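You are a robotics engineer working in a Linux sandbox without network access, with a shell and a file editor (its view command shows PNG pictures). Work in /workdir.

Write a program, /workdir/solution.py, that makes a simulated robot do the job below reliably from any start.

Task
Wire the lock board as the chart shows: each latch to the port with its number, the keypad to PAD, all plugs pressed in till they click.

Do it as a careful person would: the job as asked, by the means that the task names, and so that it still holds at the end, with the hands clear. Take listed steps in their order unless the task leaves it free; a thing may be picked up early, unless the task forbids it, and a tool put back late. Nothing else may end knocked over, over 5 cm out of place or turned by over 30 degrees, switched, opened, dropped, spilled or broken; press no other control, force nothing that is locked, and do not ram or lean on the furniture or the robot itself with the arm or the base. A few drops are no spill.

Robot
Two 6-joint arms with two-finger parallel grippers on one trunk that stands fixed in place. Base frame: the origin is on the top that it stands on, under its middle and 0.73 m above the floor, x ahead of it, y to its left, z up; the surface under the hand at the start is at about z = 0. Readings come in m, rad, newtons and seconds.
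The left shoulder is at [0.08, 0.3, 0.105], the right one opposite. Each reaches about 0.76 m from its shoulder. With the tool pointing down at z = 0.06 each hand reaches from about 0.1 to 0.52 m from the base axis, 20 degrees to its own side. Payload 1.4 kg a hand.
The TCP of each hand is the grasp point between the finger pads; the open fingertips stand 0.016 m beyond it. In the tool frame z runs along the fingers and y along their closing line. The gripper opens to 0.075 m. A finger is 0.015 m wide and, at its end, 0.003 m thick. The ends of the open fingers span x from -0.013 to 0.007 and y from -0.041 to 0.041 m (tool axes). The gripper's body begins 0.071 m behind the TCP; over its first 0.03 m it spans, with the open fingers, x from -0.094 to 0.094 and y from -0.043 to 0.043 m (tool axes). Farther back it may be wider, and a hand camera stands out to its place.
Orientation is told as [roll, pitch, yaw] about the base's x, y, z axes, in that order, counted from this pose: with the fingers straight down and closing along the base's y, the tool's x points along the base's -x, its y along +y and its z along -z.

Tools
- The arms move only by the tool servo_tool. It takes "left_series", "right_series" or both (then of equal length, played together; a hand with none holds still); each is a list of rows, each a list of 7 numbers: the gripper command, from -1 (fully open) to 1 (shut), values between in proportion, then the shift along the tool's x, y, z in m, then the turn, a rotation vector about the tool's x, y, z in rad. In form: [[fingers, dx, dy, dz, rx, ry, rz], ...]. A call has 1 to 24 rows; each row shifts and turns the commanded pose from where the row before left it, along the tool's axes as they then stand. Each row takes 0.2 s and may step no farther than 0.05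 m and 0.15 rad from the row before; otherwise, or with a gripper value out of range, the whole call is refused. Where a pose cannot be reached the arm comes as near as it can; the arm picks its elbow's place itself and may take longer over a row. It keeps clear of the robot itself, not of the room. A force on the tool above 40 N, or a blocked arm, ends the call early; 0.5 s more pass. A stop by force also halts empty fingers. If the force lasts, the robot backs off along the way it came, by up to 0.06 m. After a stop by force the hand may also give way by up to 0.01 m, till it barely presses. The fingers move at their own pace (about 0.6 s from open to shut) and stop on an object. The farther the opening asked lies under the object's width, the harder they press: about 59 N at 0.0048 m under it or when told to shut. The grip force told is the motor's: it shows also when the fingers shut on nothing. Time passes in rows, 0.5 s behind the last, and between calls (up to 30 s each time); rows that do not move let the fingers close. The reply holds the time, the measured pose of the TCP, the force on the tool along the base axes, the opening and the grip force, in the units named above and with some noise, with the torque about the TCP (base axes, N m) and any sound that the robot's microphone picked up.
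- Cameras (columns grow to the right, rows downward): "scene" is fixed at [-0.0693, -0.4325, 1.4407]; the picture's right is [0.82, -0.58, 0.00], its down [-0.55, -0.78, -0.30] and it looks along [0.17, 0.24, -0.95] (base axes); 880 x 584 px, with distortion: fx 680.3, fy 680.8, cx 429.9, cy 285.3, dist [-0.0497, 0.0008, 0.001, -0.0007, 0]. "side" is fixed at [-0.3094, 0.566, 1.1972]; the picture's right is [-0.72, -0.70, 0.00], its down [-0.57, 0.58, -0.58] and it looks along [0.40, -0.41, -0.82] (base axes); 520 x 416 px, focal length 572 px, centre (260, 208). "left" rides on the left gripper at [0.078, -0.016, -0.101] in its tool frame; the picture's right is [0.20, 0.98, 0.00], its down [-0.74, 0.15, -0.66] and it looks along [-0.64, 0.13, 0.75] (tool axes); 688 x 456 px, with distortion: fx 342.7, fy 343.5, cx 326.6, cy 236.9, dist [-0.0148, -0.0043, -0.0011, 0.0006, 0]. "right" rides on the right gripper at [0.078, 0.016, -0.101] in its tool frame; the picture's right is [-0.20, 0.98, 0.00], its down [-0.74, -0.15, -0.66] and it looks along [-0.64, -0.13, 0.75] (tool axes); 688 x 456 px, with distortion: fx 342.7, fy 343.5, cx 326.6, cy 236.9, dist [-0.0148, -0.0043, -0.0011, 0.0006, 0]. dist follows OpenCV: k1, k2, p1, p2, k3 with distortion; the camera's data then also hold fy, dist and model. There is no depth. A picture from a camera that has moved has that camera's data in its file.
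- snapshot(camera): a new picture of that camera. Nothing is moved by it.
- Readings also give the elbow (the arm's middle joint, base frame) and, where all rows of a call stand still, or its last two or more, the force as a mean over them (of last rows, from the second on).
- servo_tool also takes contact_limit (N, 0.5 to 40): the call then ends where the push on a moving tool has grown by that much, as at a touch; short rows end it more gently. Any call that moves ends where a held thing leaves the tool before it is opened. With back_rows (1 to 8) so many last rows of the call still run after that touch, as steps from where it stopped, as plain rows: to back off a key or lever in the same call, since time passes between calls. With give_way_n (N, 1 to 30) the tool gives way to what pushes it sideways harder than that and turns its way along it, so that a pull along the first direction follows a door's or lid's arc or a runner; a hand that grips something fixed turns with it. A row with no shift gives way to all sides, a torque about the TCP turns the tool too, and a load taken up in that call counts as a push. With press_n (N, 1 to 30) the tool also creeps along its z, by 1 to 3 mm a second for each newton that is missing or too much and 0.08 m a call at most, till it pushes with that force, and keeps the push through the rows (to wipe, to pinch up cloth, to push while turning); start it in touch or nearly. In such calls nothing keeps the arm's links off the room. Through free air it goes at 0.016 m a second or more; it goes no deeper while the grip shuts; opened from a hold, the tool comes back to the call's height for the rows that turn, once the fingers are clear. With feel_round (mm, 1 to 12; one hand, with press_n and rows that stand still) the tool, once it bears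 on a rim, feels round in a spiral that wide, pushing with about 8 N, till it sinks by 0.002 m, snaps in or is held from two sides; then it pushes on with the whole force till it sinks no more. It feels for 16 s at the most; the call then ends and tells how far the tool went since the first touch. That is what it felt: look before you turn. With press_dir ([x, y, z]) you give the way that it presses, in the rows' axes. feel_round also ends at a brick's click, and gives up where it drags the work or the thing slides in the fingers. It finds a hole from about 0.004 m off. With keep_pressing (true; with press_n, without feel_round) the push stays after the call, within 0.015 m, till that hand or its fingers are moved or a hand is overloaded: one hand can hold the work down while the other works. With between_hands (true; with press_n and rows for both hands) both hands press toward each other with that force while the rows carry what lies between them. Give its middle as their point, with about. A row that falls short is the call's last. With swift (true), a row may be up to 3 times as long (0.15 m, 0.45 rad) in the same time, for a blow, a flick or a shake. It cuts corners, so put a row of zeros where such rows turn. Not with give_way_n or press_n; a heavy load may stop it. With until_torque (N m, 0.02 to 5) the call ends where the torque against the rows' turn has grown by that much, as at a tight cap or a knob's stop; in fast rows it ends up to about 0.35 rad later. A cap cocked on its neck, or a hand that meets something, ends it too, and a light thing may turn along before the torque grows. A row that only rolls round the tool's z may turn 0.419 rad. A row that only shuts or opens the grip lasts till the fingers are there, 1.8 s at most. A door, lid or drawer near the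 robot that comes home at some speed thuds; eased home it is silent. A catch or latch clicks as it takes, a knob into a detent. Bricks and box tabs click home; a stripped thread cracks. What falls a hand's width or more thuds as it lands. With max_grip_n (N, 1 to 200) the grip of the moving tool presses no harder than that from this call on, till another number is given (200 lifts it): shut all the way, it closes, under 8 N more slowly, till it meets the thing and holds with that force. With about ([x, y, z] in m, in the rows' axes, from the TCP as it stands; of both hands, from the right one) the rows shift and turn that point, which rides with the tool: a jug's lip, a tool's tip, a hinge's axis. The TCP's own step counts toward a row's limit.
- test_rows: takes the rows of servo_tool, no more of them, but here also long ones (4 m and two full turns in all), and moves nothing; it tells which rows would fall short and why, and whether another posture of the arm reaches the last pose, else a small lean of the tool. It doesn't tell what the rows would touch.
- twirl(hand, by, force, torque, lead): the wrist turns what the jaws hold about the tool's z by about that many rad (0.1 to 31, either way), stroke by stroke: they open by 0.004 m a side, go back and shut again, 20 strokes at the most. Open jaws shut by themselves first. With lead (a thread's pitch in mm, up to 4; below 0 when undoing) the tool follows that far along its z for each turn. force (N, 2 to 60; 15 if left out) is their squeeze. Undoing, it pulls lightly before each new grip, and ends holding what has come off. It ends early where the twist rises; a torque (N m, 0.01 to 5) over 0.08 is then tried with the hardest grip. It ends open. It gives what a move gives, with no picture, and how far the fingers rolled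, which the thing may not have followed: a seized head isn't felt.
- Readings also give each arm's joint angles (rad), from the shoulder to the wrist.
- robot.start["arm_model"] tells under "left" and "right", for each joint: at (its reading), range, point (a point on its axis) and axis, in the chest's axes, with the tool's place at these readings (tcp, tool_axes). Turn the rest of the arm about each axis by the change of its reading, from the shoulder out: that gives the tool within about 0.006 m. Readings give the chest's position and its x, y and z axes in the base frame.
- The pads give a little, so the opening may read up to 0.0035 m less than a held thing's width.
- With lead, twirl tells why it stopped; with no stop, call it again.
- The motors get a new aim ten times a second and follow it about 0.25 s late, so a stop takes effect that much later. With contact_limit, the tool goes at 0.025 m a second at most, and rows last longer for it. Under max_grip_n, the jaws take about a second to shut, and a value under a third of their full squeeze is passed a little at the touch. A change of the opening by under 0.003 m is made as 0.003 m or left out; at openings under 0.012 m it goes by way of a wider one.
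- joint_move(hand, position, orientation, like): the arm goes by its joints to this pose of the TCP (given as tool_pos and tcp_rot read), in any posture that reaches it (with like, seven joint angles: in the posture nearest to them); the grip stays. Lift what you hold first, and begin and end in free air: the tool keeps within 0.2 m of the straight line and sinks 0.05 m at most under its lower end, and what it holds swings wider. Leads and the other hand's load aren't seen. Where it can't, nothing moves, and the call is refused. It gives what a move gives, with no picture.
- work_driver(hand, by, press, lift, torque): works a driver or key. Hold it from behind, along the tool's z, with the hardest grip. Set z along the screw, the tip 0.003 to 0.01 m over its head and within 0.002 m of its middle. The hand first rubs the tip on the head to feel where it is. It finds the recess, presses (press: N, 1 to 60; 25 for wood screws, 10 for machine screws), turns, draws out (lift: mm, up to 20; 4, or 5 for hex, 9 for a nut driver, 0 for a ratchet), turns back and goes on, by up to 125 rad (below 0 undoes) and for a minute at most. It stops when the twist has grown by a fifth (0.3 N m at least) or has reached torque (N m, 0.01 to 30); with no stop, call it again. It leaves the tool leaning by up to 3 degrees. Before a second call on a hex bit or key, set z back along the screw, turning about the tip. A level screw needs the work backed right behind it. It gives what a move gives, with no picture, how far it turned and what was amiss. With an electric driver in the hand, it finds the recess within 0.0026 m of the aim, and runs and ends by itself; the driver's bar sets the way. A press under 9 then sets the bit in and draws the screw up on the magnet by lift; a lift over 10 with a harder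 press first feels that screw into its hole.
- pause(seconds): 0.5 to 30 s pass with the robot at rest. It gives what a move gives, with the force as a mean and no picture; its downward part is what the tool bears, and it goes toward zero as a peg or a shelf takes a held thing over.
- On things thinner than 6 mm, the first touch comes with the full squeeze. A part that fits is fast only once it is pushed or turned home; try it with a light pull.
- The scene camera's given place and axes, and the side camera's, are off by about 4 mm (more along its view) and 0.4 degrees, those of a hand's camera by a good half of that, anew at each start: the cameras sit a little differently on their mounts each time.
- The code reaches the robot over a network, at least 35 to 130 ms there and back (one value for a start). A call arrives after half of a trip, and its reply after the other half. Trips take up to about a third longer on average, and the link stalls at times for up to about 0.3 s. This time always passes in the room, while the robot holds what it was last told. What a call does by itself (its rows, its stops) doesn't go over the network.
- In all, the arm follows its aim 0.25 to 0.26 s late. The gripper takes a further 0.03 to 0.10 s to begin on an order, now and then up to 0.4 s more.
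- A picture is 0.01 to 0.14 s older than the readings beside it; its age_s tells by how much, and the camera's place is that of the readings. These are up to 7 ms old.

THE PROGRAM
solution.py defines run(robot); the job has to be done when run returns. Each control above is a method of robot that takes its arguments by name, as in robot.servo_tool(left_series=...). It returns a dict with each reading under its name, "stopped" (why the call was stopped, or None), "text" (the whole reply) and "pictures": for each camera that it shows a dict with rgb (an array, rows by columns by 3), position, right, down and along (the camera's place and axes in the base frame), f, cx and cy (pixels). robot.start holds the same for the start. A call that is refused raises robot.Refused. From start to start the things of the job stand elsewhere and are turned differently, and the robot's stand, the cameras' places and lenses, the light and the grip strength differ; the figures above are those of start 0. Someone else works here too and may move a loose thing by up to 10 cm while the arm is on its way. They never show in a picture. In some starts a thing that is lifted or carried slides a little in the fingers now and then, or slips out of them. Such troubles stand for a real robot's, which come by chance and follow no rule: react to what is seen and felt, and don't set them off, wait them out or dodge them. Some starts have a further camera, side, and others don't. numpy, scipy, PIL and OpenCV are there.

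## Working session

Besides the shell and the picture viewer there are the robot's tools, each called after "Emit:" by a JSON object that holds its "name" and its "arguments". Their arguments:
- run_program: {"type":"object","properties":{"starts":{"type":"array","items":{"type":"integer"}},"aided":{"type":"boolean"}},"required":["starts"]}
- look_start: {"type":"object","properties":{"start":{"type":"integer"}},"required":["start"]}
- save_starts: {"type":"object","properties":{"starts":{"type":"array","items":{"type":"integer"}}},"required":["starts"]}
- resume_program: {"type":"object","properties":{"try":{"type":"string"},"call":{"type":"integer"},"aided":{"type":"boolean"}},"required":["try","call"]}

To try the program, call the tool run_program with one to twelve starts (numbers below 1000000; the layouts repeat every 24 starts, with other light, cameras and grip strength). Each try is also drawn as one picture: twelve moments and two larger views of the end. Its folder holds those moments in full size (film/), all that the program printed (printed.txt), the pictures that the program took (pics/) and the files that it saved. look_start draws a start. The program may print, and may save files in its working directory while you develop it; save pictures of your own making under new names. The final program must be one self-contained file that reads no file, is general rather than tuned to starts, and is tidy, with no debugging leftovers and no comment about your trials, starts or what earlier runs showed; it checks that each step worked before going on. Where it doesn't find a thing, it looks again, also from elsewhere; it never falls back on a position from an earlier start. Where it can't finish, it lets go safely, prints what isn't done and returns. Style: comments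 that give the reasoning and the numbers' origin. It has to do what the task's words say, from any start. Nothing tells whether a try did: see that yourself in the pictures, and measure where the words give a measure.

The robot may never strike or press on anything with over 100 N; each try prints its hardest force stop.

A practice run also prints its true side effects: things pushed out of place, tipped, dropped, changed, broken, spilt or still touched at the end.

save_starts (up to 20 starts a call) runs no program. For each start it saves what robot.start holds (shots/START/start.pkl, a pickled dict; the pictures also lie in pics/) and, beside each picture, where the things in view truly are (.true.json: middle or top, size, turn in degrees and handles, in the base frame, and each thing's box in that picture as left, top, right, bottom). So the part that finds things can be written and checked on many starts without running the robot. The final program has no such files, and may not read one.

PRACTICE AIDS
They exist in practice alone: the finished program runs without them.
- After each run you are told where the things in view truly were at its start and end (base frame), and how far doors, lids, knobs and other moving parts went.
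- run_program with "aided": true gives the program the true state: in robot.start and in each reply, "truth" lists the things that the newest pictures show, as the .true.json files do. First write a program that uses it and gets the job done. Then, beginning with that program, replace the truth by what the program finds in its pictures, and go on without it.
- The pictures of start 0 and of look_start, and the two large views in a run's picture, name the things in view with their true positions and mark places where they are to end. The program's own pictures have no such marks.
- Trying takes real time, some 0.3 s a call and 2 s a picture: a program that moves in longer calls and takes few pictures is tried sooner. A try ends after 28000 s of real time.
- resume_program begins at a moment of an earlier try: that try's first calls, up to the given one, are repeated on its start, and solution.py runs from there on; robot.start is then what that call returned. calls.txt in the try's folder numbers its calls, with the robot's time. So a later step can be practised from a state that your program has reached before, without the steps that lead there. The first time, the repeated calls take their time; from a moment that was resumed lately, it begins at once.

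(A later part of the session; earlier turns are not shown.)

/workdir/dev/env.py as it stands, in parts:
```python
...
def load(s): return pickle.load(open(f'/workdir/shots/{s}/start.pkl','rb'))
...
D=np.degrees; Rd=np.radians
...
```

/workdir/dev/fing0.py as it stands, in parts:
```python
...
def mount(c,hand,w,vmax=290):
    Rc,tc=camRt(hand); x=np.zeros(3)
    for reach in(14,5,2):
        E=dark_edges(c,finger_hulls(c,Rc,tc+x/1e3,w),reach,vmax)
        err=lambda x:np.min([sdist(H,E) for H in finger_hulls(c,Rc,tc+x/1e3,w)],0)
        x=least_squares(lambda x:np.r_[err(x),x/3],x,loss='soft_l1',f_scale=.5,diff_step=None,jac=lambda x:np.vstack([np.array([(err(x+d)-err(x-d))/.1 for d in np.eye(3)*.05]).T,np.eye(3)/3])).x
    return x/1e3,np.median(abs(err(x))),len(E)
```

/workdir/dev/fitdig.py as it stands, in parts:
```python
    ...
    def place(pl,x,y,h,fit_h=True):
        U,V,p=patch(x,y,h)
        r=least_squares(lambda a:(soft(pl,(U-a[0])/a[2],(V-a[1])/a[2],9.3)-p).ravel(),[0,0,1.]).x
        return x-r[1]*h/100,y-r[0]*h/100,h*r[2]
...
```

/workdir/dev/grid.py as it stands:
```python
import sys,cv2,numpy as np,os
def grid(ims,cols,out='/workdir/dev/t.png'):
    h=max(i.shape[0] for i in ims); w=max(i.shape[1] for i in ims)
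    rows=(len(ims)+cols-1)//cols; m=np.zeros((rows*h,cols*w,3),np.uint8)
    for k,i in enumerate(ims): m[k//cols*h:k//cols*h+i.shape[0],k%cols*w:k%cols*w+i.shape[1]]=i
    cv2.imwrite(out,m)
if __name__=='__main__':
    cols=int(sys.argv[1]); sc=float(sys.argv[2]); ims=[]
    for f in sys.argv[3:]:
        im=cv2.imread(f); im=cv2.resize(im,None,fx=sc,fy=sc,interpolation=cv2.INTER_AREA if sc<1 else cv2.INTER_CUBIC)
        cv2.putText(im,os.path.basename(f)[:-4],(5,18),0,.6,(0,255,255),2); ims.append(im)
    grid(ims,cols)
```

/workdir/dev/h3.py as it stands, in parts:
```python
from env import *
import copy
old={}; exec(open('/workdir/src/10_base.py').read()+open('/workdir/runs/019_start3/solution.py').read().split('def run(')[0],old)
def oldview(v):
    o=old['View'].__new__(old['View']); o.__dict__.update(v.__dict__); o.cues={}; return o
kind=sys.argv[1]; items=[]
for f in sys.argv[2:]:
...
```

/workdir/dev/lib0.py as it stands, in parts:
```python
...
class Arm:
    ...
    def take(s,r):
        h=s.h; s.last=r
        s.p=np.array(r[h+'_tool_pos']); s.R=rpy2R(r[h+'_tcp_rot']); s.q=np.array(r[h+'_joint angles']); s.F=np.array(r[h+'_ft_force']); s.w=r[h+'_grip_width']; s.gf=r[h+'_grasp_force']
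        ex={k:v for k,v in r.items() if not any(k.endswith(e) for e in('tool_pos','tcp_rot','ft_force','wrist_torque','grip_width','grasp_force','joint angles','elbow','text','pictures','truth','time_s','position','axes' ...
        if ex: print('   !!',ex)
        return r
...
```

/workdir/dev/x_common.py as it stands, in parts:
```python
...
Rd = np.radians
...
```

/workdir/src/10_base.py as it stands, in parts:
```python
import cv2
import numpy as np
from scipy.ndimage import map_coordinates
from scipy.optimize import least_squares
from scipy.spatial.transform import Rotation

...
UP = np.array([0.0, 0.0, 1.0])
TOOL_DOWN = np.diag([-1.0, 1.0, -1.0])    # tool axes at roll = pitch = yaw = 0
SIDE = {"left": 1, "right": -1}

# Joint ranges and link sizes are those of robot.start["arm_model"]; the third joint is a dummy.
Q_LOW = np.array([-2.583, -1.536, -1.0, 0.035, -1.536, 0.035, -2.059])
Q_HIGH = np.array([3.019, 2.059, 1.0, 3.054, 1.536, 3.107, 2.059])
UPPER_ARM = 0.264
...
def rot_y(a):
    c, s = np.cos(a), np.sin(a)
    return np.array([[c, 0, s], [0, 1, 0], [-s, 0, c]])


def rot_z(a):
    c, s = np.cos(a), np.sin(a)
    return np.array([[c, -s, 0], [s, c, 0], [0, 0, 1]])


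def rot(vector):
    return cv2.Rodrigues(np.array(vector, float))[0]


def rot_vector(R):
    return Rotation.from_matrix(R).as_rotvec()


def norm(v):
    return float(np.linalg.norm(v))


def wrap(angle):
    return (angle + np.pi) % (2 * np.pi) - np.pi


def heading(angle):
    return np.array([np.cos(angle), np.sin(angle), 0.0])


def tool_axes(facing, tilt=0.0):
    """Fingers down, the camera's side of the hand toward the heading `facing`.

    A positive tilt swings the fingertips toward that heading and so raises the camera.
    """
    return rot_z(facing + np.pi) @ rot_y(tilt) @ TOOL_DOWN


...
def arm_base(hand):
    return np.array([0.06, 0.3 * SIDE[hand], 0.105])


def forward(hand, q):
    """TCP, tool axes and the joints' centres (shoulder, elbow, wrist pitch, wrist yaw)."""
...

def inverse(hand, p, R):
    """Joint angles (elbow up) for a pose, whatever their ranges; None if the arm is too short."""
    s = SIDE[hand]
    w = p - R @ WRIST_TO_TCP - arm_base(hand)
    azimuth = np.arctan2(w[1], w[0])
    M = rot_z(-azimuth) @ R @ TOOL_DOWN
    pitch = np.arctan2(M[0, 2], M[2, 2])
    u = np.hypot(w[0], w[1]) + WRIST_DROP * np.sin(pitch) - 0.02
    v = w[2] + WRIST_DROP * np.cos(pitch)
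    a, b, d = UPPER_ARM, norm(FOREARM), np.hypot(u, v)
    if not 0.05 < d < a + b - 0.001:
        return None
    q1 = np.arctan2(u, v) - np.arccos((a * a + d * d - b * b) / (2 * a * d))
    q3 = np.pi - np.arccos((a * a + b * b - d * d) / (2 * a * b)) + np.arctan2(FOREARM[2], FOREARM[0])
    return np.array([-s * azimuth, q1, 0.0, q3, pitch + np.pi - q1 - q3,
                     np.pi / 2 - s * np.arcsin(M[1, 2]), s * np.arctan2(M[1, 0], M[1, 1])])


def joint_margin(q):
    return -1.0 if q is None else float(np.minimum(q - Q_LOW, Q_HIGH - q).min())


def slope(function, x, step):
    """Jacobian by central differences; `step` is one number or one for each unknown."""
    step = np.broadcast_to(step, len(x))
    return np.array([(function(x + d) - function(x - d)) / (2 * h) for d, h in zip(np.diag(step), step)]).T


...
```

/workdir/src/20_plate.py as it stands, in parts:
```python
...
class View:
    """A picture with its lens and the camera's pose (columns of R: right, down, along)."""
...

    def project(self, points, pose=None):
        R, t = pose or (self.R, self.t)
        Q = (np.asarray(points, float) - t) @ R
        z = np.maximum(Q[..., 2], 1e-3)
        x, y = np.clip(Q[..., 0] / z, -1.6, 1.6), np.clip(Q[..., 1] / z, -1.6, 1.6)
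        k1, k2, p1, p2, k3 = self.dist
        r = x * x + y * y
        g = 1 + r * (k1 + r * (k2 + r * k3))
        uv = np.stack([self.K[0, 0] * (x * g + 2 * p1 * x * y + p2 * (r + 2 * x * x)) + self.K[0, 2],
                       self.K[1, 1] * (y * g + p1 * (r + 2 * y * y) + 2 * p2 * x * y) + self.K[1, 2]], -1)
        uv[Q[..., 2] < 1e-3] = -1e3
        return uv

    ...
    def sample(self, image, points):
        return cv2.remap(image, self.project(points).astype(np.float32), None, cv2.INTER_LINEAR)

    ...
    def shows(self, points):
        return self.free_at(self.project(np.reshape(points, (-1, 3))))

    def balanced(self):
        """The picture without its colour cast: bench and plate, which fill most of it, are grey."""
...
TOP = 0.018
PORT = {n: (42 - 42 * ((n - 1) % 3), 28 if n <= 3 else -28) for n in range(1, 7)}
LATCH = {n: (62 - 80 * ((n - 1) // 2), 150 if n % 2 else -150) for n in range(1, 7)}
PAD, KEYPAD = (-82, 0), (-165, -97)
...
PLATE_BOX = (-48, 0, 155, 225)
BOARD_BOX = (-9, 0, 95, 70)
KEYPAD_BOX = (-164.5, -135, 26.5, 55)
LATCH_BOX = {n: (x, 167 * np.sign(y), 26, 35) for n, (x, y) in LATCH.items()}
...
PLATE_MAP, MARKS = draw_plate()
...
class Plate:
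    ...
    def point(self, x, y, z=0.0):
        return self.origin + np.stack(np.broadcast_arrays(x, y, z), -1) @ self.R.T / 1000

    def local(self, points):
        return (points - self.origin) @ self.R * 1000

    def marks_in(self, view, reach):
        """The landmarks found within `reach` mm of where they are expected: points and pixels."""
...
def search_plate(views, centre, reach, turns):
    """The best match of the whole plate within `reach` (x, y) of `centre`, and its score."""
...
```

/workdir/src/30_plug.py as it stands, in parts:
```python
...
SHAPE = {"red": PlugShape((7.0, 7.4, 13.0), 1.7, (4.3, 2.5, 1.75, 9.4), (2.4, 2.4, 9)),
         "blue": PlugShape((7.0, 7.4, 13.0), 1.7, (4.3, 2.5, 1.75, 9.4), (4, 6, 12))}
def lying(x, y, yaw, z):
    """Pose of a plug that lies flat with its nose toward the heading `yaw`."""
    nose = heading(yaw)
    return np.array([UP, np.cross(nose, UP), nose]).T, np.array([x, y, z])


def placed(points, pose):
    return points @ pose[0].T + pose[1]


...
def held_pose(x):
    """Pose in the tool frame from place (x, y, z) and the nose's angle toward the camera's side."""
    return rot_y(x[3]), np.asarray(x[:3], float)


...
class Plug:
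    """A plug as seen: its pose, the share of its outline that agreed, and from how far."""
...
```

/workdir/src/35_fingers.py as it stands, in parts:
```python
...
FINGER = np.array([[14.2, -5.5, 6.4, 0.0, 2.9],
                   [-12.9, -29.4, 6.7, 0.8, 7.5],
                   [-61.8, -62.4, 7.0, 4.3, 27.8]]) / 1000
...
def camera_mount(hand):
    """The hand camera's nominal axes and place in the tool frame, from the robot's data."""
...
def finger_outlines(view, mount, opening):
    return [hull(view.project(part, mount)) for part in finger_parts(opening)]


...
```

```bash
cd /workdir; python3 - <<'E'
import re
p='src/10_base.py'; s=open(p).read()
s=s.replace('''# Joint ranges and link sizes are those of robot.start["arm_model"]; the third joint is a dummy.
Q_LOW = np.array([-2.583, -1.536, -1.0, 0.035, -1.536, 0.035, -2.059])''','''# Joint ranges and link sizes are those of robot.start["arm_model"]; the third joint is a dummy.
# The elbow is straight at 0.24 rad, where the arm loses its hold on the tool, so it stays bent.
Q_LOW = np.array([-2.583, -1.536, -1.0, 0.4, -1.536, 0.035, -2.059])''')
s=s.replace('''def inverse(hand, p, R):''','''def inverse(hand, p, R):''')
s=s.replace("import cv2\n","import copy\nimport itertools\n\nimport cv2\n",1)
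open(p,'w').write(s)
p='src/20_plate.py'; s=open(p).read()
s=s.replace('''    def project(self, points, pose=None):''','''    def seen_from(self, pose):
        view = copy.copy(self)
        view.R, view.t = pose
        return view

    def project(self, points, pose=None):''')
open(p,'w').write(s)
E
cat > src/40_arm.py <<'E'
# ---------------------------------------------------------------------------
# An arm that learns where it truly is
# ---------------------------------------------------------------------------

# How far each joint trails its command while it moves (rad), and how stiff it is (N m / rad);
# both fitted to the joints' readings against their commands.
FRICTION = np.array([0.0045, 0.012, 0.0, 0.007, 0.010, 0.008, 0.008])
STIFFNESS = np.array([80, 80, np.inf, 80, 20, 20, 20])
# The unknowns between readings and truth, with their spread: six joint offsets, the give of
# shoulder and elbow with reach, the plate's place, and a small rest (shift, turn) that holds
# only near the pose where it was seen.
ERROR_SPREAD = np.array([0.03, 0.02, 0.02, 0.04, 0.04, 0.05, 0.03, 0.03, 0.012, 0.012, 0.001,
                         0.001, 0.001, 0.001, 0.005, 0.005, 0.005])
LOCAL = slice(11, 17)
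FULL_OPENING = 0.075


class Setback(Exception):
    """A step did not work out; the job goes on from what is then seen."""


class Arm:
    def __init__(self, robot, hand):
        self.robot, self.hand = robot, hand
        self.mount = camera_mount(hand)
        self.error, self.cov = np.zeros(len(ERROR_SPREAD)), np.diag(ERROR_SPREAD ** 2)
        self.grip = -1.0
        self.heard = ""
        self.q = None
        self.read(robot.start)
        self.command = self.q                   # the joint angles last commanded

    # -- where the hand is

    def read(self, reply):
        h = self.hand
        R = Rotation.from_euler("xyz", reply[h + "_tcp_rot"]).as_matrix() @ TOOL_DOWN
        # The pose is read more finely than the joints.
        q = inverse(h, np.array(reply[h + "_tool_pos"]), R)
        coarse = np.array(reply[h + "_joint angles"])
        q = q if q is not None and np.abs(q - coarse).max() < 0.02 else coarse
        if self.q is not None:
            kept = np.ones(len(self.error))
            kept[LOCAL] = np.exp(-norm(q - self.q) / 0.6)
            self.error *= kept
            self.cov = self.cov * np.outer(kept, kept) + np.diag((1 - kept ** 2) * ERROR_SPREAD ** 2)
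        self.q = q
        self.opening, self.squeeze = reply[h + "_grip_width"], reply[h + "_grasp_force"]
        self.heard += str(reply.get("heard", ""))
        self.reply = reply
        return reply

    def true_pose(self, q, error=None):
        error = self.error if error is None else error
        _, _, (shoulder, elbow, _, wrist) = forward(self.hand, q)
        offset = np.array([*error[:2], 0.0, *error[2:6]])
        offset[1] += error[6] * (np.hypot(*(wrist - shoulder)[:2]) - 0.3)
        offset[3] += error[7] * (np.hypot(*(wrist - elbow)[:2]) - 0.25)
        p, R, _ = forward(self.hand, q + offset)
        return p + error[8:11] + error[11:14], rot(error[14:17]) @ R

    @property
    def pose(self):
        return self.true_pose(self.q)

    def at(self, point):
        """Where a point that rides with the tool is."""
        p, R = self.pose
        return p + R @ point

    def joints_for(self, p, R, rounds=3):
        """The readings at which the tool truly has this pose; None if the arm is too short."""
        aim_p, aim_R = p, R
        for _ in range(rounds):
            q = inverse(self.hand, aim_p, aim_R)
            if q is None:
                return None
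            got_p, got_R = self.true_pose(q)
            aim_p, aim_R = aim_p + p - got_p, R @ got_R.T @ aim_R
        return inverse(self.hand, aim_p, aim_R)

    def camera_pose(self, error=None):
        p, R = self.true_pose(self.q, error)
        return R @ self.mount[0], p + R @ self.mount[1]

    def filtered(self, misfit, noise, loose):
        """The error and its covariance after a measurement; misfits beyond `loose` fade out."""
        x, prior = self.error.copy(), np.linalg.inv(self.cov)
        for scale in (8 * loose, 4 * loose, 2 * loose, loose, loose):
            e, J = misfit(x), slope(misfit, x, 1e-4)
            w = 1 / (noise ** 2 * (1 + (e / scale) ** 2) ** 2)
            information = prior + J.T @ (J * w[:, None])
            x -= np.linalg.solve(information, J.T @ (w * e) + prior @ (x - self.error))
        return x, np.linalg.inv(information)

    def picture(self):
        view = View(self.robot.snapshot(camera=self.hand)["pictures"][self.hand])
        view.R, view.t = self.camera_pose()
        for polygon in finger_outlines(view, self.mount, self.opening):
            cv2.fillConvexPoly(view.free, np.round(polygon).astype(np.int32), 0.0)
        view.free[355:] = 0                     # the gripper's rails fill the picture's foot
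        return view

    def sight_plate(self, view, plate):
        """Correct the arm's error by the plate's landmarks; gives how many of them agree."""
        def centre(error):
            p, R = self.true_pose(self.q, error)
            return p + R[:, 2] * max(p[2], 0.0)

        if view.shows([plate.point(x, y) for x, y, _, _ in MARKS]).sum() < 3:
            return 0
        J = slope(centre, self.error, 1e-4)
        doubt = 1000 * np.sqrt(np.trace(J @ self.cov @ J.T))
        error, cov, agree = self.error, self.cov, 0
        if doubt > 8:
            seen, _ = search_plate([view], plate.origin, (0.07, 0.07), plate.yaw + np.radians(np.arange(-10, 11, 2)))
            points, pixels = seen.marks_in(view, 9.0)
            points = plate.point(*seen.local(points).T)
        else:
            points, pixels = plate.marks_in(view, 3 * doubt + 3)
        for final in (False, True):
            if len(points) < 3:
                agree = 0
                break

            def misfit(x):
                return (view.project(points, self.camera_pose(x)) - pixels).ravel()

            error, cov = self.filtered(misfit, 0.3, 1.5)
            agree = int((np.linalg.norm(misfit(error).reshape(-1, 2), axis=1) < 1.2).sum())
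            if not final:
                view.R, view.t = self.camera_pose(error)
                points, pixels = plate.marks_in(view, 2.4)
        if agree >= (3 if doubt <= 8 else 7):
            self.error, self.cov = error, cov
        else:
            agree = 0
        view.R, view.t = self.camera_pose()
        return agree

    # -- moving

    def send(self, joints, **options):
        """Command these joint angles in turn, in rows within the servo's limits."""
        rows = []
        last_p, last_R, _ = forward(self.hand, self.command)
        for q in joints:
            p, R, _ = forward(self.hand, q)
            turn = rot_vector(last_R.T @ R)
            n = int(max(norm(p - last_p) / 0.049, norm(turn) / 0.148)) + 1
            rows += [[float(v) for v in (self.grip, *(last_R @ rot(turn * k / n)).T @ (p - last_p) / n, *turn / n)]
                     for k in range(n)]
            last_p, last_R, self.command = p, R, q
        for i in range(0, len(rows), 24):
            stopped = self.read(self.robot.servo_tool(**{self.hand + "_series": rows[i:i + 24]}, **options))["stopped"]
            if stopped:
                self.rebase()
                raise Setback(f"the {self.hand} arm was stopped: {stopped}")

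    def rebase(self):
        """Make the commanded pose known again, by a joint move to where the arm is."""
        self.command = np.clip(self.q, Q_LOW + 0.01, Q_HIGH - 0.01)
        p, R, _ = forward(self.hand, self.command)
        angles = Rotation.from_matrix(R @ TOOL_DOWN).as_euler("xyz")
        self.read(self.robot.joint_move(hand=self.hand, position=p.tolist(), orientation=angles.tolist(),
                                        like=self.command.tolist()))

    def open_to(self, width):
        """The fingers' opening from the next move on; 0 shuts them."""
        self.grip = 1 - 2 * width / FULL_OPENING

    def wait(self, rows=1, **options):
        self.send([self.command] * rows, **options)

    def through(self, joints, **options):
        """Follow joint waypoints, each joint led by its friction so that it arrives."""
        if min(map(joint_margin, joints)) < -0.05:
            raise Setback(f"the {self.hand} arm does not reach")
        commands, last, lead = [], self.q, np.clip(self.command - self.q, -2.5 * FRICTION, 2.5 * FRICTION)
        for q in joints:
            way, moving = np.sign(q - last), np.abs(q - last) > 0.0012
            # A joint that already pulls the right way keeps the lead that it has shown to need.
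            lead = np.where(moving, way * np.where(way * lead > 0.7 * FRICTION, way * lead, FRICTION), lead)
            last = np.where(moving, q, last)
            commands.append(np.clip(q + lead, Q_LOW + 0.002, Q_HIGH - 0.002))
        self.send(commands, **options)

    def move(self, *poses, step=0.03, **options):
        """Go in straight lines through `poses`, by `step` in a row at most."""
        joints, (last_p, last_R) = [], self.pose
        for p, R in poses:
            turn = rot_vector(R @ last_R.T)
            n = int(max(norm(p - last_p) / step, norm(turn) / 0.125)) + 1
            joints += [self.joints_for(last_p + (p - last_p) * k / n, rot(turn * k / n) @ last_R)
                       for k in range(1, n + 1)]
            last_p, last_R = p, R
        self.through(joints, **options)

    def settle(self, pose, point, tolerance, tries):
        """Nudge the joints until the tool's `point` is within the tolerance of its aim."""
        for _ in range(tries):
            if norm((pose[0] + pose[1] @ point - self.at(point)) * [1, 1, 0.6]) < tolerance:
                break
            self.move(pose)

    def bearing_down(self, pose, point, force):
        """The command under which the soft joints have this pose while `point` bears a load."""
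        def height(q):
            p, R, _ = forward(self.hand, q)
            return (p + R @ point)[2:]

        q = self.joints_for(*pose)
        return None if q is None else q - slope(height, q, 1e-4)[0] * force / STIFFNESS
E
cat > src/50_room.py <<'E'
# ---------------------------------------------------------------------------
# What the hand has to keep clear of
# ---------------------------------------------------------------------------

def finger_balls():
    """One finger as balls (x, y, z, radius), with its pad in the plane y = 0."""
    balls = []
    for z in np.array([12.7, 6, -1, -8, -16, -27, -40, -55]) / 1000:
        x0, x1, y0, y1 = (np.interp(-z, -FINGER[:, 0], FINGER[:, k]) for k in range(1, 5))
        r = (y1 - y0) / 2
        balls += [[x, y0 + r, z, r] for x in np.linspace(x0 + r, x1 - r, int((x1 - x0) / 0.011) + 2)]
    return np.array(balls)


FINGER_BALLS = finger_balls()
# The gripper's body, its motor and the camera, in tool axes, from the robot's data and pictures.
BODY_BALLS = np.array([[x, y, -0.086, 0.016] for x in (-0.08, -0.055, -0.03, -0.003) for y in (-0.029, 0, 0.029)]
                      + [[-0.044, 0, -0.13, 0.04], [0.085, 0.012, -0.108, 0.026], [0.085, -0.012, -0.108, 0.026]])
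CHART_LEAN, CHART_FOOT, CHART_WIDTH = np.radians(30), 128.0, 410.0
# Boxes on the plate and beside it, with the level of their tops (mm over the bench). The keypad
# counts as 5 mm higher, for its keys; the last one is the neighbour's station.
BOXES = np.array([(0, 0, 2000, 2000, 0), (*PLATE_BOX, 3), (*BOARD_BOX, 18), (*KEYPAD_BOX, 23)]
                 + [(*box, 18) for box in LATCH_BOX.values()]
                 + [(x, 207 * np.sign(y), 9, 5, 18) for x, y in LATCH.values()] + [(0, 1470, 2000, 1000, 110)], float)


def arm_balls(arm, q, opening):
    """Hand and links as balls in the base frame. The farther from the fingertips, the less well
    their place is known, so they grow by 6 % of that distance."""
    finger = FINGER_BALLS + [0, opening / 2, 0, 0]
    hand = np.vstack([finger, finger * [1, -1, 1, 1], BODY_BALLS])
    hand[:, 3] += 0.06 * np.maximum(0.0127 - hand[:, 2], 0)
    p, R = arm.true_pose(q)
    hand[:, :3] = hand[:, :3] @ R.T + p
    shoulder, elbow, pitch, yaw = forward(arm.hand, q)[2]
    links = np.vstack([np.linspace(shoulder, elbow, 5)[2:], np.linspace(elbow, pitch, 5)[1:], yaw])
    return np.vstack([hand, np.c_[links, np.full(len(links), 0.055)]])


def plug_balls(plug):
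    return np.array([[*(plug.place + z * plug.nose), r]
                     for z, r in ((0.016, 0.003), (0.006, 0.008), (-0.006, 0.008), (-0.019, 0.004))])


def find_chart(view, plate):
    """The chart's span along the plate's y (mm), from its two green columns; else all it could take."""
    z, y = np.mgrid[30:200:5.0, -450:451:5.0]
    rgb = view.sample(view.balanced(), plate.point(CHART_FOOT + 15 + z * np.tan(CHART_LEAN), y, z - 1000 * TOP))
    green = np.mean((rgb[..., 1] - rgb[..., 0]) / (rgb[..., 1] + 10) > 0.25, 0)
    middles = np.arange(-150, 151, 5)
    score = [min(green[np.abs(y[0] - middle - side) < 45].mean() for side in (-135, 135)) for middle in middles]
    middle, doubt = (middles[np.argmax(score)], 20) if max(score) > 0.25 else (0, 110)
    return middle - CHART_WIDTH / 2 - doubt, middle + CHART_WIDTH / 2 + doubt


class Room:
    def __init__(self, plate, arms):
        self.plate, self.arms = plate, arms
        self.chart = -315.0, 315.0
        self.seated = {}                        # the plugs that have clicked, by socket
        self.loose = []                         # the other plugs, as last seen

    def obstacles(self, arm, target=None):
        """Balls for the camera pole, the arms' columns, the other arm and all plugs but `target`."""
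        other = self.arms["left" if arm.hand == "right" else "right"]
        balls = [[[0, 0, z, 0.03 if z > 0.05 else 0.06] for z in np.arange(0.02, 0.5, 0.04)],
                 [[*arm_base(hand)[:2], z, 0.055] for hand in SIDE for z in (0.02, 0.07)],
                 arm_balls(other, other.q, other.opening)[2 * len(FINGER_BALLS) - 10:] + [0, 0, 0, 0.02]]
        for plug in [*self.seated.values(), *self.loose]:
            if target is None or norm(plug.place - target.place) > 0.013:
                balls.append(plug_balls(plug))
        return np.vstack(balls)

    def gap(self, arm, q, opening, obstacles):
        """The least distance between the arm at these joint angles and the room."""
        balls = arm_balls(arm, q, opening)
        x, y, z = self.plate.local(balls[:, :3]).T[:, :, None] + np.array([0, 0, 1000 * TOP])[:, None, None]
        beyond = np.array([np.abs(x - BOXES[:, 0]) - BOXES[:, 2], np.abs(y - BOXES[:, 1]) - BOXES[:, 3], z - BOXES[:, 4]])
        boxes = np.linalg.norm(np.maximum(beyond, 0), axis=0) + np.minimum(beyond.max(0), 0)
        before = (CHART_FOOT - x) * np.cos(CHART_LEAN) + z * np.sin(CHART_LEAN)
        chart = np.max([before, self.chart[0] - y, y - self.chart[1]], 0)
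        others = cdist(balls[:, :3], obstacles[:, :3]) - obstacles[:, 3]
        return (np.hstack([boxes / 1000, chart / 1000, others]).min(1) - balls[:, 3]).min()

    def strain(self, arm, poses, opening, obstacles):
        """A cost that grows as joints near their ends or the hand nears the room; inf if it can't be."""
        joints = [arm.joints_for(*pose, rounds=1) for pose in poses]
        margin = min(map(joint_margin, joints))
        if margin < 0.03:
            return np.inf
        gap = min(self.gap(arm, q, opening, obstacles) for q in joints)
        return np.inf if gap < -0.001 else 0.15 / margin + np.exp(-gap / 0.004)

    def route(self, arm, goal, height):
        """Joint waypoints to `goal` and the least gap along them.

        They lie on a line in joint space, but the shoulder leans back as far as it takes to
        pass at `height` and clear of things.
        """
        obstacles = self.obstacles(arm)
        ends = [arm.true_pose(q)[0] for q in (arm.q, goal)]
        length = norm(ends[1] - ends[0]) + 0.04 * np.abs(goal - arm.q)[4:].max()
        n = int(max(length / 0.035, norm(goal - arm.q) / 0.15)) + 1
        joints, least = [], np.inf
        for share in np.arange(1, n) / n:
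            line = arm.q + (goal - arm.q) * share
            level = min(height, ends[0][2] + 1.5 * length * share, ends[1][2] + 1.5 * length * (1 - share))
            for lean in np.arange(0, 0.8, 0.025):
                q = line - [0, lean, 0, 0, 0, 0, 0]
                if arm.true_pose(q)[0][2] >= level and self.gap(arm, q, arm.opening, obstacles) > 0.008:
                    break
            else:
                q, least = line, min(least, self.gap(arm, line, arm.opening, obstacles))
            joints.append(q)
        return joints + [goal], least

    def rest(self, arm):
        """Joint angles with the arm drawn in, high, and turned 80 degrees away from the plate."""
        x, y, _ = self.plate.origin - arm_base(arm.hand)
        away = np.arctan2(y, x) + SIDE[arm.hand] * np.radians(80)
        return inverse(arm.hand, arm_base(arm.hand) + 0.24 * heading(away) + 0.11 * UP,
                       tool_axes(away + np.pi, np.radians(-35)))

    def viewpoint(self, arm, target, earlier=()):
        """Cost, pose and line of sight for a look at `target`, unlike the `earlier` lines of sight."""
        # The line of sight through the middle of the picture's upper half, clear of the fingers.
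        sight = np.array([-0.39, 0.08 * SIDE[arm.hand], 0.917])
        obstacles, best = self.obstacles(arm), (np.inf, None, None)
        for facing, tilt, far in itertools.product(range(0, 360, 30), (-30, -15, 0, 15, 30), (0.24, 0.29, 0.34)):
            R = tool_axes(np.radians(facing), np.radians(tilt))
            ray = R @ sight
            p = target - far * ray - R @ arm.mount[1]
            q = inverse(arm.hand, p, R)
            if q is not None:
                # Best from near by and from above, but with the fingers over the arching cords.
                cost = (8 * far + 3 * (1 + ray[2]) + 30 * max(0.16 - p[2], 0) + 0.4 * norm(q - arm.q)
                        + sum(3 * np.exp(-norm(ray - other) / 0.3) for other in earlier))
                if cost < best[0]:
                    cost += self.strain(arm, [(p, R)], FULL_OPENING, obstacles)
                    best = min(best, (cost, (p, R), ray), key=first)
        return best
E
cat > src/60_plan.py <<'E'
# ---------------------------------------------------------------------------
# Choosing how to take a plug, turn it in the fingers and push it home
# ---------------------------------------------------------------------------
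# `held` is a plug's place in the tool frame and its nose's angle from the fingers' direction.
# A plug lies level but goes in upright, and the hand can't lean by the 90 degrees between. So
# it is held lightly and its nose is pushed against the side of a box, which turns it upright.

SOCKETS = {"keypad": KEYPAD, "PAD": PAD, **{f"latch {n}": LATCH[n] for n in LATCH},
           **{f"port {n}": PORT[n] for n in PORT}}
GRIP = np.array([-0.001, 0.0, 0.0105])    # the middle of the pads' hold, about which a plug turns
PICK_OPENING = 0.032                      # 9 mm to spare on each side; a lead's plugs lie 48 mm apart
RELEASE_OPENING = 0.028
ANGLES = np.radians([15, 25, 5, 35, -5])  # angles to turn a plug to; the camera sees the nose best from 15 on


def wall_spots():
    """Places on the sides of board and latches (mm) with room before them, and the way into each."""
    spots = [(-104, y, 0) for y in (-40, 0, 40)] + [(x, 70 * s, -90 * s) for x in (-80, -25, 25) for s in (1, -1)]
    for n, (x, y) in LATCH.items():
        s = np.sign(y)
        spots += [(x + dx, 202 * s, -90 * s) for dx in (-17.5, 17.5) if (n, dx) != (6, -17.5)]
        spots += [(x + dx, 132 * s, 90 * s) for dx in (-14, 14)]
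    return spots + [(-124, 150, 0), (-124, 185, 0), (88, 180, 180), (88, -180, 180)]


def held_at(angle):
    """As a plug is taken: by its body, a little ahead of the middle, since it slides out as it turns."""
    return np.r_[GRIP - 0.001 * rot_y(angle)[:, 2], angle]


def turned_to(held, angle):
    return np.r_[GRIP + rot_y(angle - held[3]) @ (held[:3] - GRIP), angle]


def tip_of(kind, held):
    return placed(SHAPE[kind].tip * UP, held_pose(held))


def upright_pose(kind, held, facing, place):
    """The tool's pose that stands the plug upright with its tip at `place`."""
    R = tool_axes(facing, -held[3])
    return place - R @ tip_of(kind, held), R


def shifted(pose, by):
    return pose[0] + by, pose[1]


def backed(pose, by):
    return pose[0] - by * pose[1][:, 2], pose[1]


class Turn:
    """Turning a held plug to `angle` by pushing its nose toward the heading `way` against a wall."""

    def __init__(self, kind, held, angle, spot, way):
        self.kind, self.held, self.angle, self.spot, self.way = kind, held, angle, spot, way
        self.sense = 1 if held[3] > angle else -1
        self.facing = way if self.sense > 0 else way + np.pi
        # The nose ends 5 degrees short of upright, and starts at most 55 from it, or it would
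        # rather slide back between the pads than turn.
        self.last_tilt = self.sense * np.radians(5) - angle
        self.first_tilt = self.sense * min(self.sense * self.last_tilt, np.radians(55) - self.sense * held[3])

    def pose(self, share, push=0.0):
        """The tool's pose when that share of the turn is done; the tip stays 6.5 mm under the wall's top."""
        angle = self.held[3] + share * (self.angle - self.held[3])
        tilt = self.first_tilt + share * (self.last_tilt - self.first_tilt)
        R = tool_axes(self.facing, tilt)
        thickness = SHAPE[self.kind].nose[:, 0].max() * np.cos(angle + tilt)
        tip = self.spot - 0.0065 * UP + (push - thickness) * heading(self.way)
        return tip - R @ tip_of(self.kind, turned_to(self.held, angle)), R


class Planner:
    """The cheapest ways in which one arm can bring a plug from near `source` into a socket."""

    def __init__(self, room, arm, kind, socket, source):
        self.room, self.arm, self.kind, self.source = room, arm, kind, source
        self.hole = room.plate.point(*SOCKETS[socket])
        self.obstacles = room.obstacles(arm)
        self.known = {}

    def insertion(self, held, across):
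        """Cost and facing. `across` tells that the pads hold the plug's wider side between them."""
        if not np.radians(-15) < held[3] < np.radians(45):
            return np.inf, None
        # A red plug is round. A blue one's wider side has to lie along the plate's x.
        facings = range(0, 360, 15) if self.kind == "red" else (90, 270) if across else (0, 180)
        best = np.inf, None
        for facing in self.room.plate.yaw + np.radians(facings):
            pose = upright_pose(self.kind, held, facing, self.hole - 0.009 * UP)
            # The cord leaves the hand on the side away from the camera, best toward where it came from.
            trail = (self.source - self.hole) @ heading(facing) / norm(self.source - self.hole)
            cost = ((held[3] - ANGLES[0]) / np.radians(20)) ** 2 + 0.3 * (1 + trail)
            if cost < best[0]:
                cost += self.room.strain(self.arm, [pose, shifted(pose, 0.04 * UP)], RELEASE_OPENING, self.obstacles)
                best = min(best, (cost, facing), key=first)
        return best

    def turn(self, held, angle, bound):
        """Cost and Turn, if there is one under the bound."""
        plate, best = self.room.plate, (bound, None)
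        for (x, y, way), skew in itertools.product(wall_spots(), (0, -20, 20)):
            spot = plate.point(x, y)
            detour = norm(spot - self.source) + norm(self.hole - spot) - norm(self.hole - self.source)
            cost = 1.5 + 8 * detour + abs(skew) / 25
            if cost < best[0]:
                turn = Turn(self.kind, held, angle, spot, plate.yaw + np.radians(way + skew))
                start = turn.pose(0, -0.006)
                poses = [start, turn.pose(1), shifted(start, 0.035 * UP)]
                cost += self.room.strain(self.arm, poses, 0.015, self.obstacles)
                best = min(best, (cost, turn), key=first)
        return best if best[1] else (np.inf, None)

    def way(self, held, across):
        """Cost, the Turn that is needed or None, and the facing in which to push the plug in."""
        cost, facing = self.insertion(held, across)
        best = cost, None, facing
        for angle in ANGLES[np.abs(ANGLES - held[3]) > np.radians(15)]:
            if (angle, across) not in self.known:
                self.known[angle, across] = self.insertion(held_at(angle), across)
            cost, facing = self.known[angle, across]
            if cost + 1.5 < best[0]:
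                more, turn = self.turn(held, angle, best[0] - cost)
                best = min(best, (cost + more, turn, facing), key=first)
        return best

    def grasp(self, plug, bound=np.inf, near=None, onward=True):
        """Cost, the tool's pose and `held`; best with the tool's axes like `near`.

        Unless `onward`, what can be done with the plug afterward doesn't count.
        """
        options = []
        for quarter, angle, roll, skew in itertools.product(range(4), range(-95, 116, 10), (0, -14, 14), (0, -14, 14)):
            # The pads square up a plug that they meet a little rolled or askew.
            R = plug.axes @ rot_z(np.radians(90 * quarter + roll)) @ rot_y(-np.radians(angle)) @ rot_z(np.radians(skew))
            if R[2, 2] < -0.6:
                cost = (abs(roll) + abs(skew)) / 12 + (max(abs(angle) - 65, 0) / 25) ** 2 + (1 + R[2, 2])
                if near is not None:
                    cost += 1.5 * (3 - np.trace(near.T @ R))
                options += [(cost + 1.5 * shallow, R, angle, quarter % 2 == 0, shallow) for shallow in (0, 1)]
        obstacles, best = self.room.obstacles(self.arm, plug), (bound, None, None)
        for cost, R, angle, across, shallow in sorted(options, key=first):
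            if cost >= best[0]:
                break
            held = held_at(np.radians(angle)) + [0, 0, 0.003 * shallow, 0]
            pose = plug.place - R @ held[:3], R
            cost += self.room.strain(self.arm, [pose, backed(pose, 0.055)], PICK_OPENING, obstacles)
            if onward and cost < best[0]:
                key = "way", angle, across or self.kind == "red"
                if key not in self.known:
                    self.known[key] = self.way(held_at(np.radians(angle)), key[2])[0]
                cost += self.known[key]
            best = min(best, (cost, pose, held), key=first)
        return best if best[1] else (np.inf, None, None)
E
python3 - <<'E'
p='/workdir/src/10_base.py'; s=open(p).read()
s=s.replace("from scipy.optimize import least_squares\n","from scipy.spatial.distance import cdist\n")
s=s.replace('''def wrap(angle):''','''def first(option):
    return option[0]


def wrap(angle):''')
open(p,'w').write(s)
E
cat > dev/p1.py <<'E'
from env import *
class Rob:
    def __init__(s,st): s.start=st
def setup(s):
    st=load(s); r=Rob(st)
    views=[View(p) for k,p in st['pictures'].items() if k in('scene','side')]
    plate,sc=search_plate(views[:1],(0.4,0.1),(0.1,0.25),[0.0])
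    arms={h:Arm(r,h) for h in SIDE}; room=Room(plate,arms)
    room.chart=find_chart(views[0],plate)
    things={}
    for f in glob.glob(f'/workdir/shots/{s}/pics/*.true.json'):
        for t in json.load(open(f))['things']:
            if t['name']=='red plug': things[tuple(t['centre'])]=t
    for t in things.values():
        yaw=Rd(t['yaw']-90); c=np.array(t['centre'])
        room.loose.append(Plug('red',lying(c[0],c[1],yaw,0.007),1,0.2))
    return st,room,arms,views
if __name__=='__main__':
  for s in map(int,sys.argv[1:]):
    st,room,arms,views=setup(s); plate=room.plate
    print('start',s,plate.origin,room.chart,len(room.loose))
    for a in arms.values():
        j,least=room.route(a,room.rest(a),0.17); print('  park',a.hand,len(j),least,room.rest(a),joint_margin(room.rest(a)))
    for a in arms.values(): a.q=room.rest(a)
    for pl in sorted(room.loose,key=lambda p:(plate.local(p.place)[1]>0,-p.place[0])):
        L=plate.local(pl.place); out=f'  plug {L[0]:5.0f} {L[1]:5.0f} nose {D(np.arctan2(pl.nose[1],pl.nose[0])):5.0f}'
        t=time.time()
        for n in ((1,3,5) if L[1]>0 else (2,4,6)):
            out+=f' | L{n}'
            for a in arms.values():
                c,pose,held=Planner(room,a,'red',f'latch {n}',pl.place).grasp(pl)
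                out+=f' {a.hand[0]} {c:4.1f}'+(f'({D(held[3]):3.0f})' if pose else '     ')
        print(out,f'{time.time()-t:.1f}s')
E
cd dev; python3 p1.py 0 1
```

```text
start 0 [ 0.4013 -0.0457  0.018 ] (np.float64(-155.0), np.float64(295.0)) 10
  park left 9 inf [-0.6045 -0.4531  0.      1.8791  1.1047  1.5708 -0.    ] 0.43129086972253994
  park right 10 inf [-0.7559 -0.4531  0.      1.8791  1.1047  1.5708  0.    ] 0.43129086972253994
  plug   -58  -292 nose    88 | L2 l  inf      r  4.1( 75) | L4 l  inf      r  3.9( 75) | L6 l  inf      r  3.8( 75) 2.5s
  plug  -104  -291 nose    98 | L2 l  inf      r  4.2( 75) | L4 l  inf      r  4.0( 75) | L6 l  inf      r  4.0( 75) 2.7s
  plug  -147  -331 nose   118 | L2 l  inf      r  4.3( 75) | L4 l  inf      r  4.2( 75) | L6 l  inf      r  4.1( 75) 1.7s
  plug  -192  -348 nose   116 | L2 l  inf      r  4.3( 75) | L4 l  inf      r  4.2( 75) | L6 l  inf      r  4.1( 75) 1.7s
  plug   103   305 nose  -117 | L1 l  5.6( 95) r  inf      | L3 l  5.5( 95) r  inf      | L5 l  5.3( 95) r  inf      3.0s
  plug    60   327 nose  -117 | L1 l  4.8( 85) r  inf      | L3 l  4.7( 85) r  inf      | L5 l  4.5( 85) r  inf      2.1s
  plug   -69   306 nose  -107 | L1 l  4.4( 75) r  inf      | L3 l  4.1( 75) r  inf      | L5 l  3.9( 75) r  inf      2.6s
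  plug  -115   320 nose  -107 | L1 l  4.4( 75) r  inf      | L3 l  4.1( 75) r  inf      | L5 l  4.0( 75) r  inf      2.5s
  plug  -222   225 nose  -103 | L1 l  4.6( 65) r 11.5(105) | L3 l  4.4( 65) r 11.1(105) | L5 l  4.4( 65) r 11.4(105) 4.1s
  plug  -269   235 nose  -103 | L1 l  4.5(-65) r 11.3(105) | L3 l  4.3(-65) r 10.9(105) | L5 l  4.3(-65) r 11.2(105) 3.8s
start 1 [0.4137 0.2479 0.018 ] (np.float64(-135.0), np.float64(315.0)) 10
  park left 12 inf [-1.2499 -0.4531  0.      1.8791  1.1047  1.5708  0.    ] 0.43129086972253994
  park right 9 inf [-0.3987 -0.4531  0.      1.8791  1.1047  1.5708  0.    ] 0.43129086972253994
  plug   -76  -267 nose    95 | L2 l  5.4( 95) r  6.4(-55) | L4 l  5.1( 95) r  5.4(-55) | L6 l  4.9( 95) r  5.0(-55) 3.8s
  plug  -124  -271 nose    95 | L2 l  5.3( 95) r  6.2(-55) | L4 l  5.0( 95) r  5.3(-55) | L6 l  4.9( 95) r  5.2(-55) 3.6s
  plug  -241  -265 nose    67 | L2 l  4.6( 85) r  6.2(-55) | L4 l  4.3( 85) r  5.3(-55) | L6 l  4.5( 85) r  5.5(-55) 3.1s
  plug  -285  -246 nose    67 | L2 l  4.5( 85) r  6.2(-55) | L4 l  4.3( 85) r  5.3(-55) | L6 l  4.6( 85) r  5.5(-55) 3.1s
  plug    95   270 nose   -95 | L1 l  7.5( 85) r  inf      | L3 l  7.3( 85) r  inf      | L5 l  7.2( 85) r  inf      3.3s
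  plug    47   274 nose   -95 | L1 l  5.9( 95) r  inf      | L3 l  5.7( 95) r  inf      | L5 l  5.6( 95) r  inf      3.1s
  plug   -90   334 nose   -85 | L1 l  4.8( 85) r  inf      | L3 l  4.5( 85) r  inf      | L5 l  4.5( 85) r  inf      2.0s
  plug  -138   330 nose   -85 | L1 l  4.5( 85) r  inf      | L3 l  4.3( 85) r  inf      | L5 l  4.2( 85) r  inf      1.5s
  plug  -197   319 nose   -64 | L1 l  4.3( 75) r  inf      | L3 l  4.0( 75) r  inf      | L5 l  3.9( 75) r  inf      2.5s
  plug  -240   297 nose   -64 | L1 l  4.2( 75) r  inf      | L3 l  4.0( 75) r  inf      | L5 l  3.9( 75) r  inf      2.3s
```

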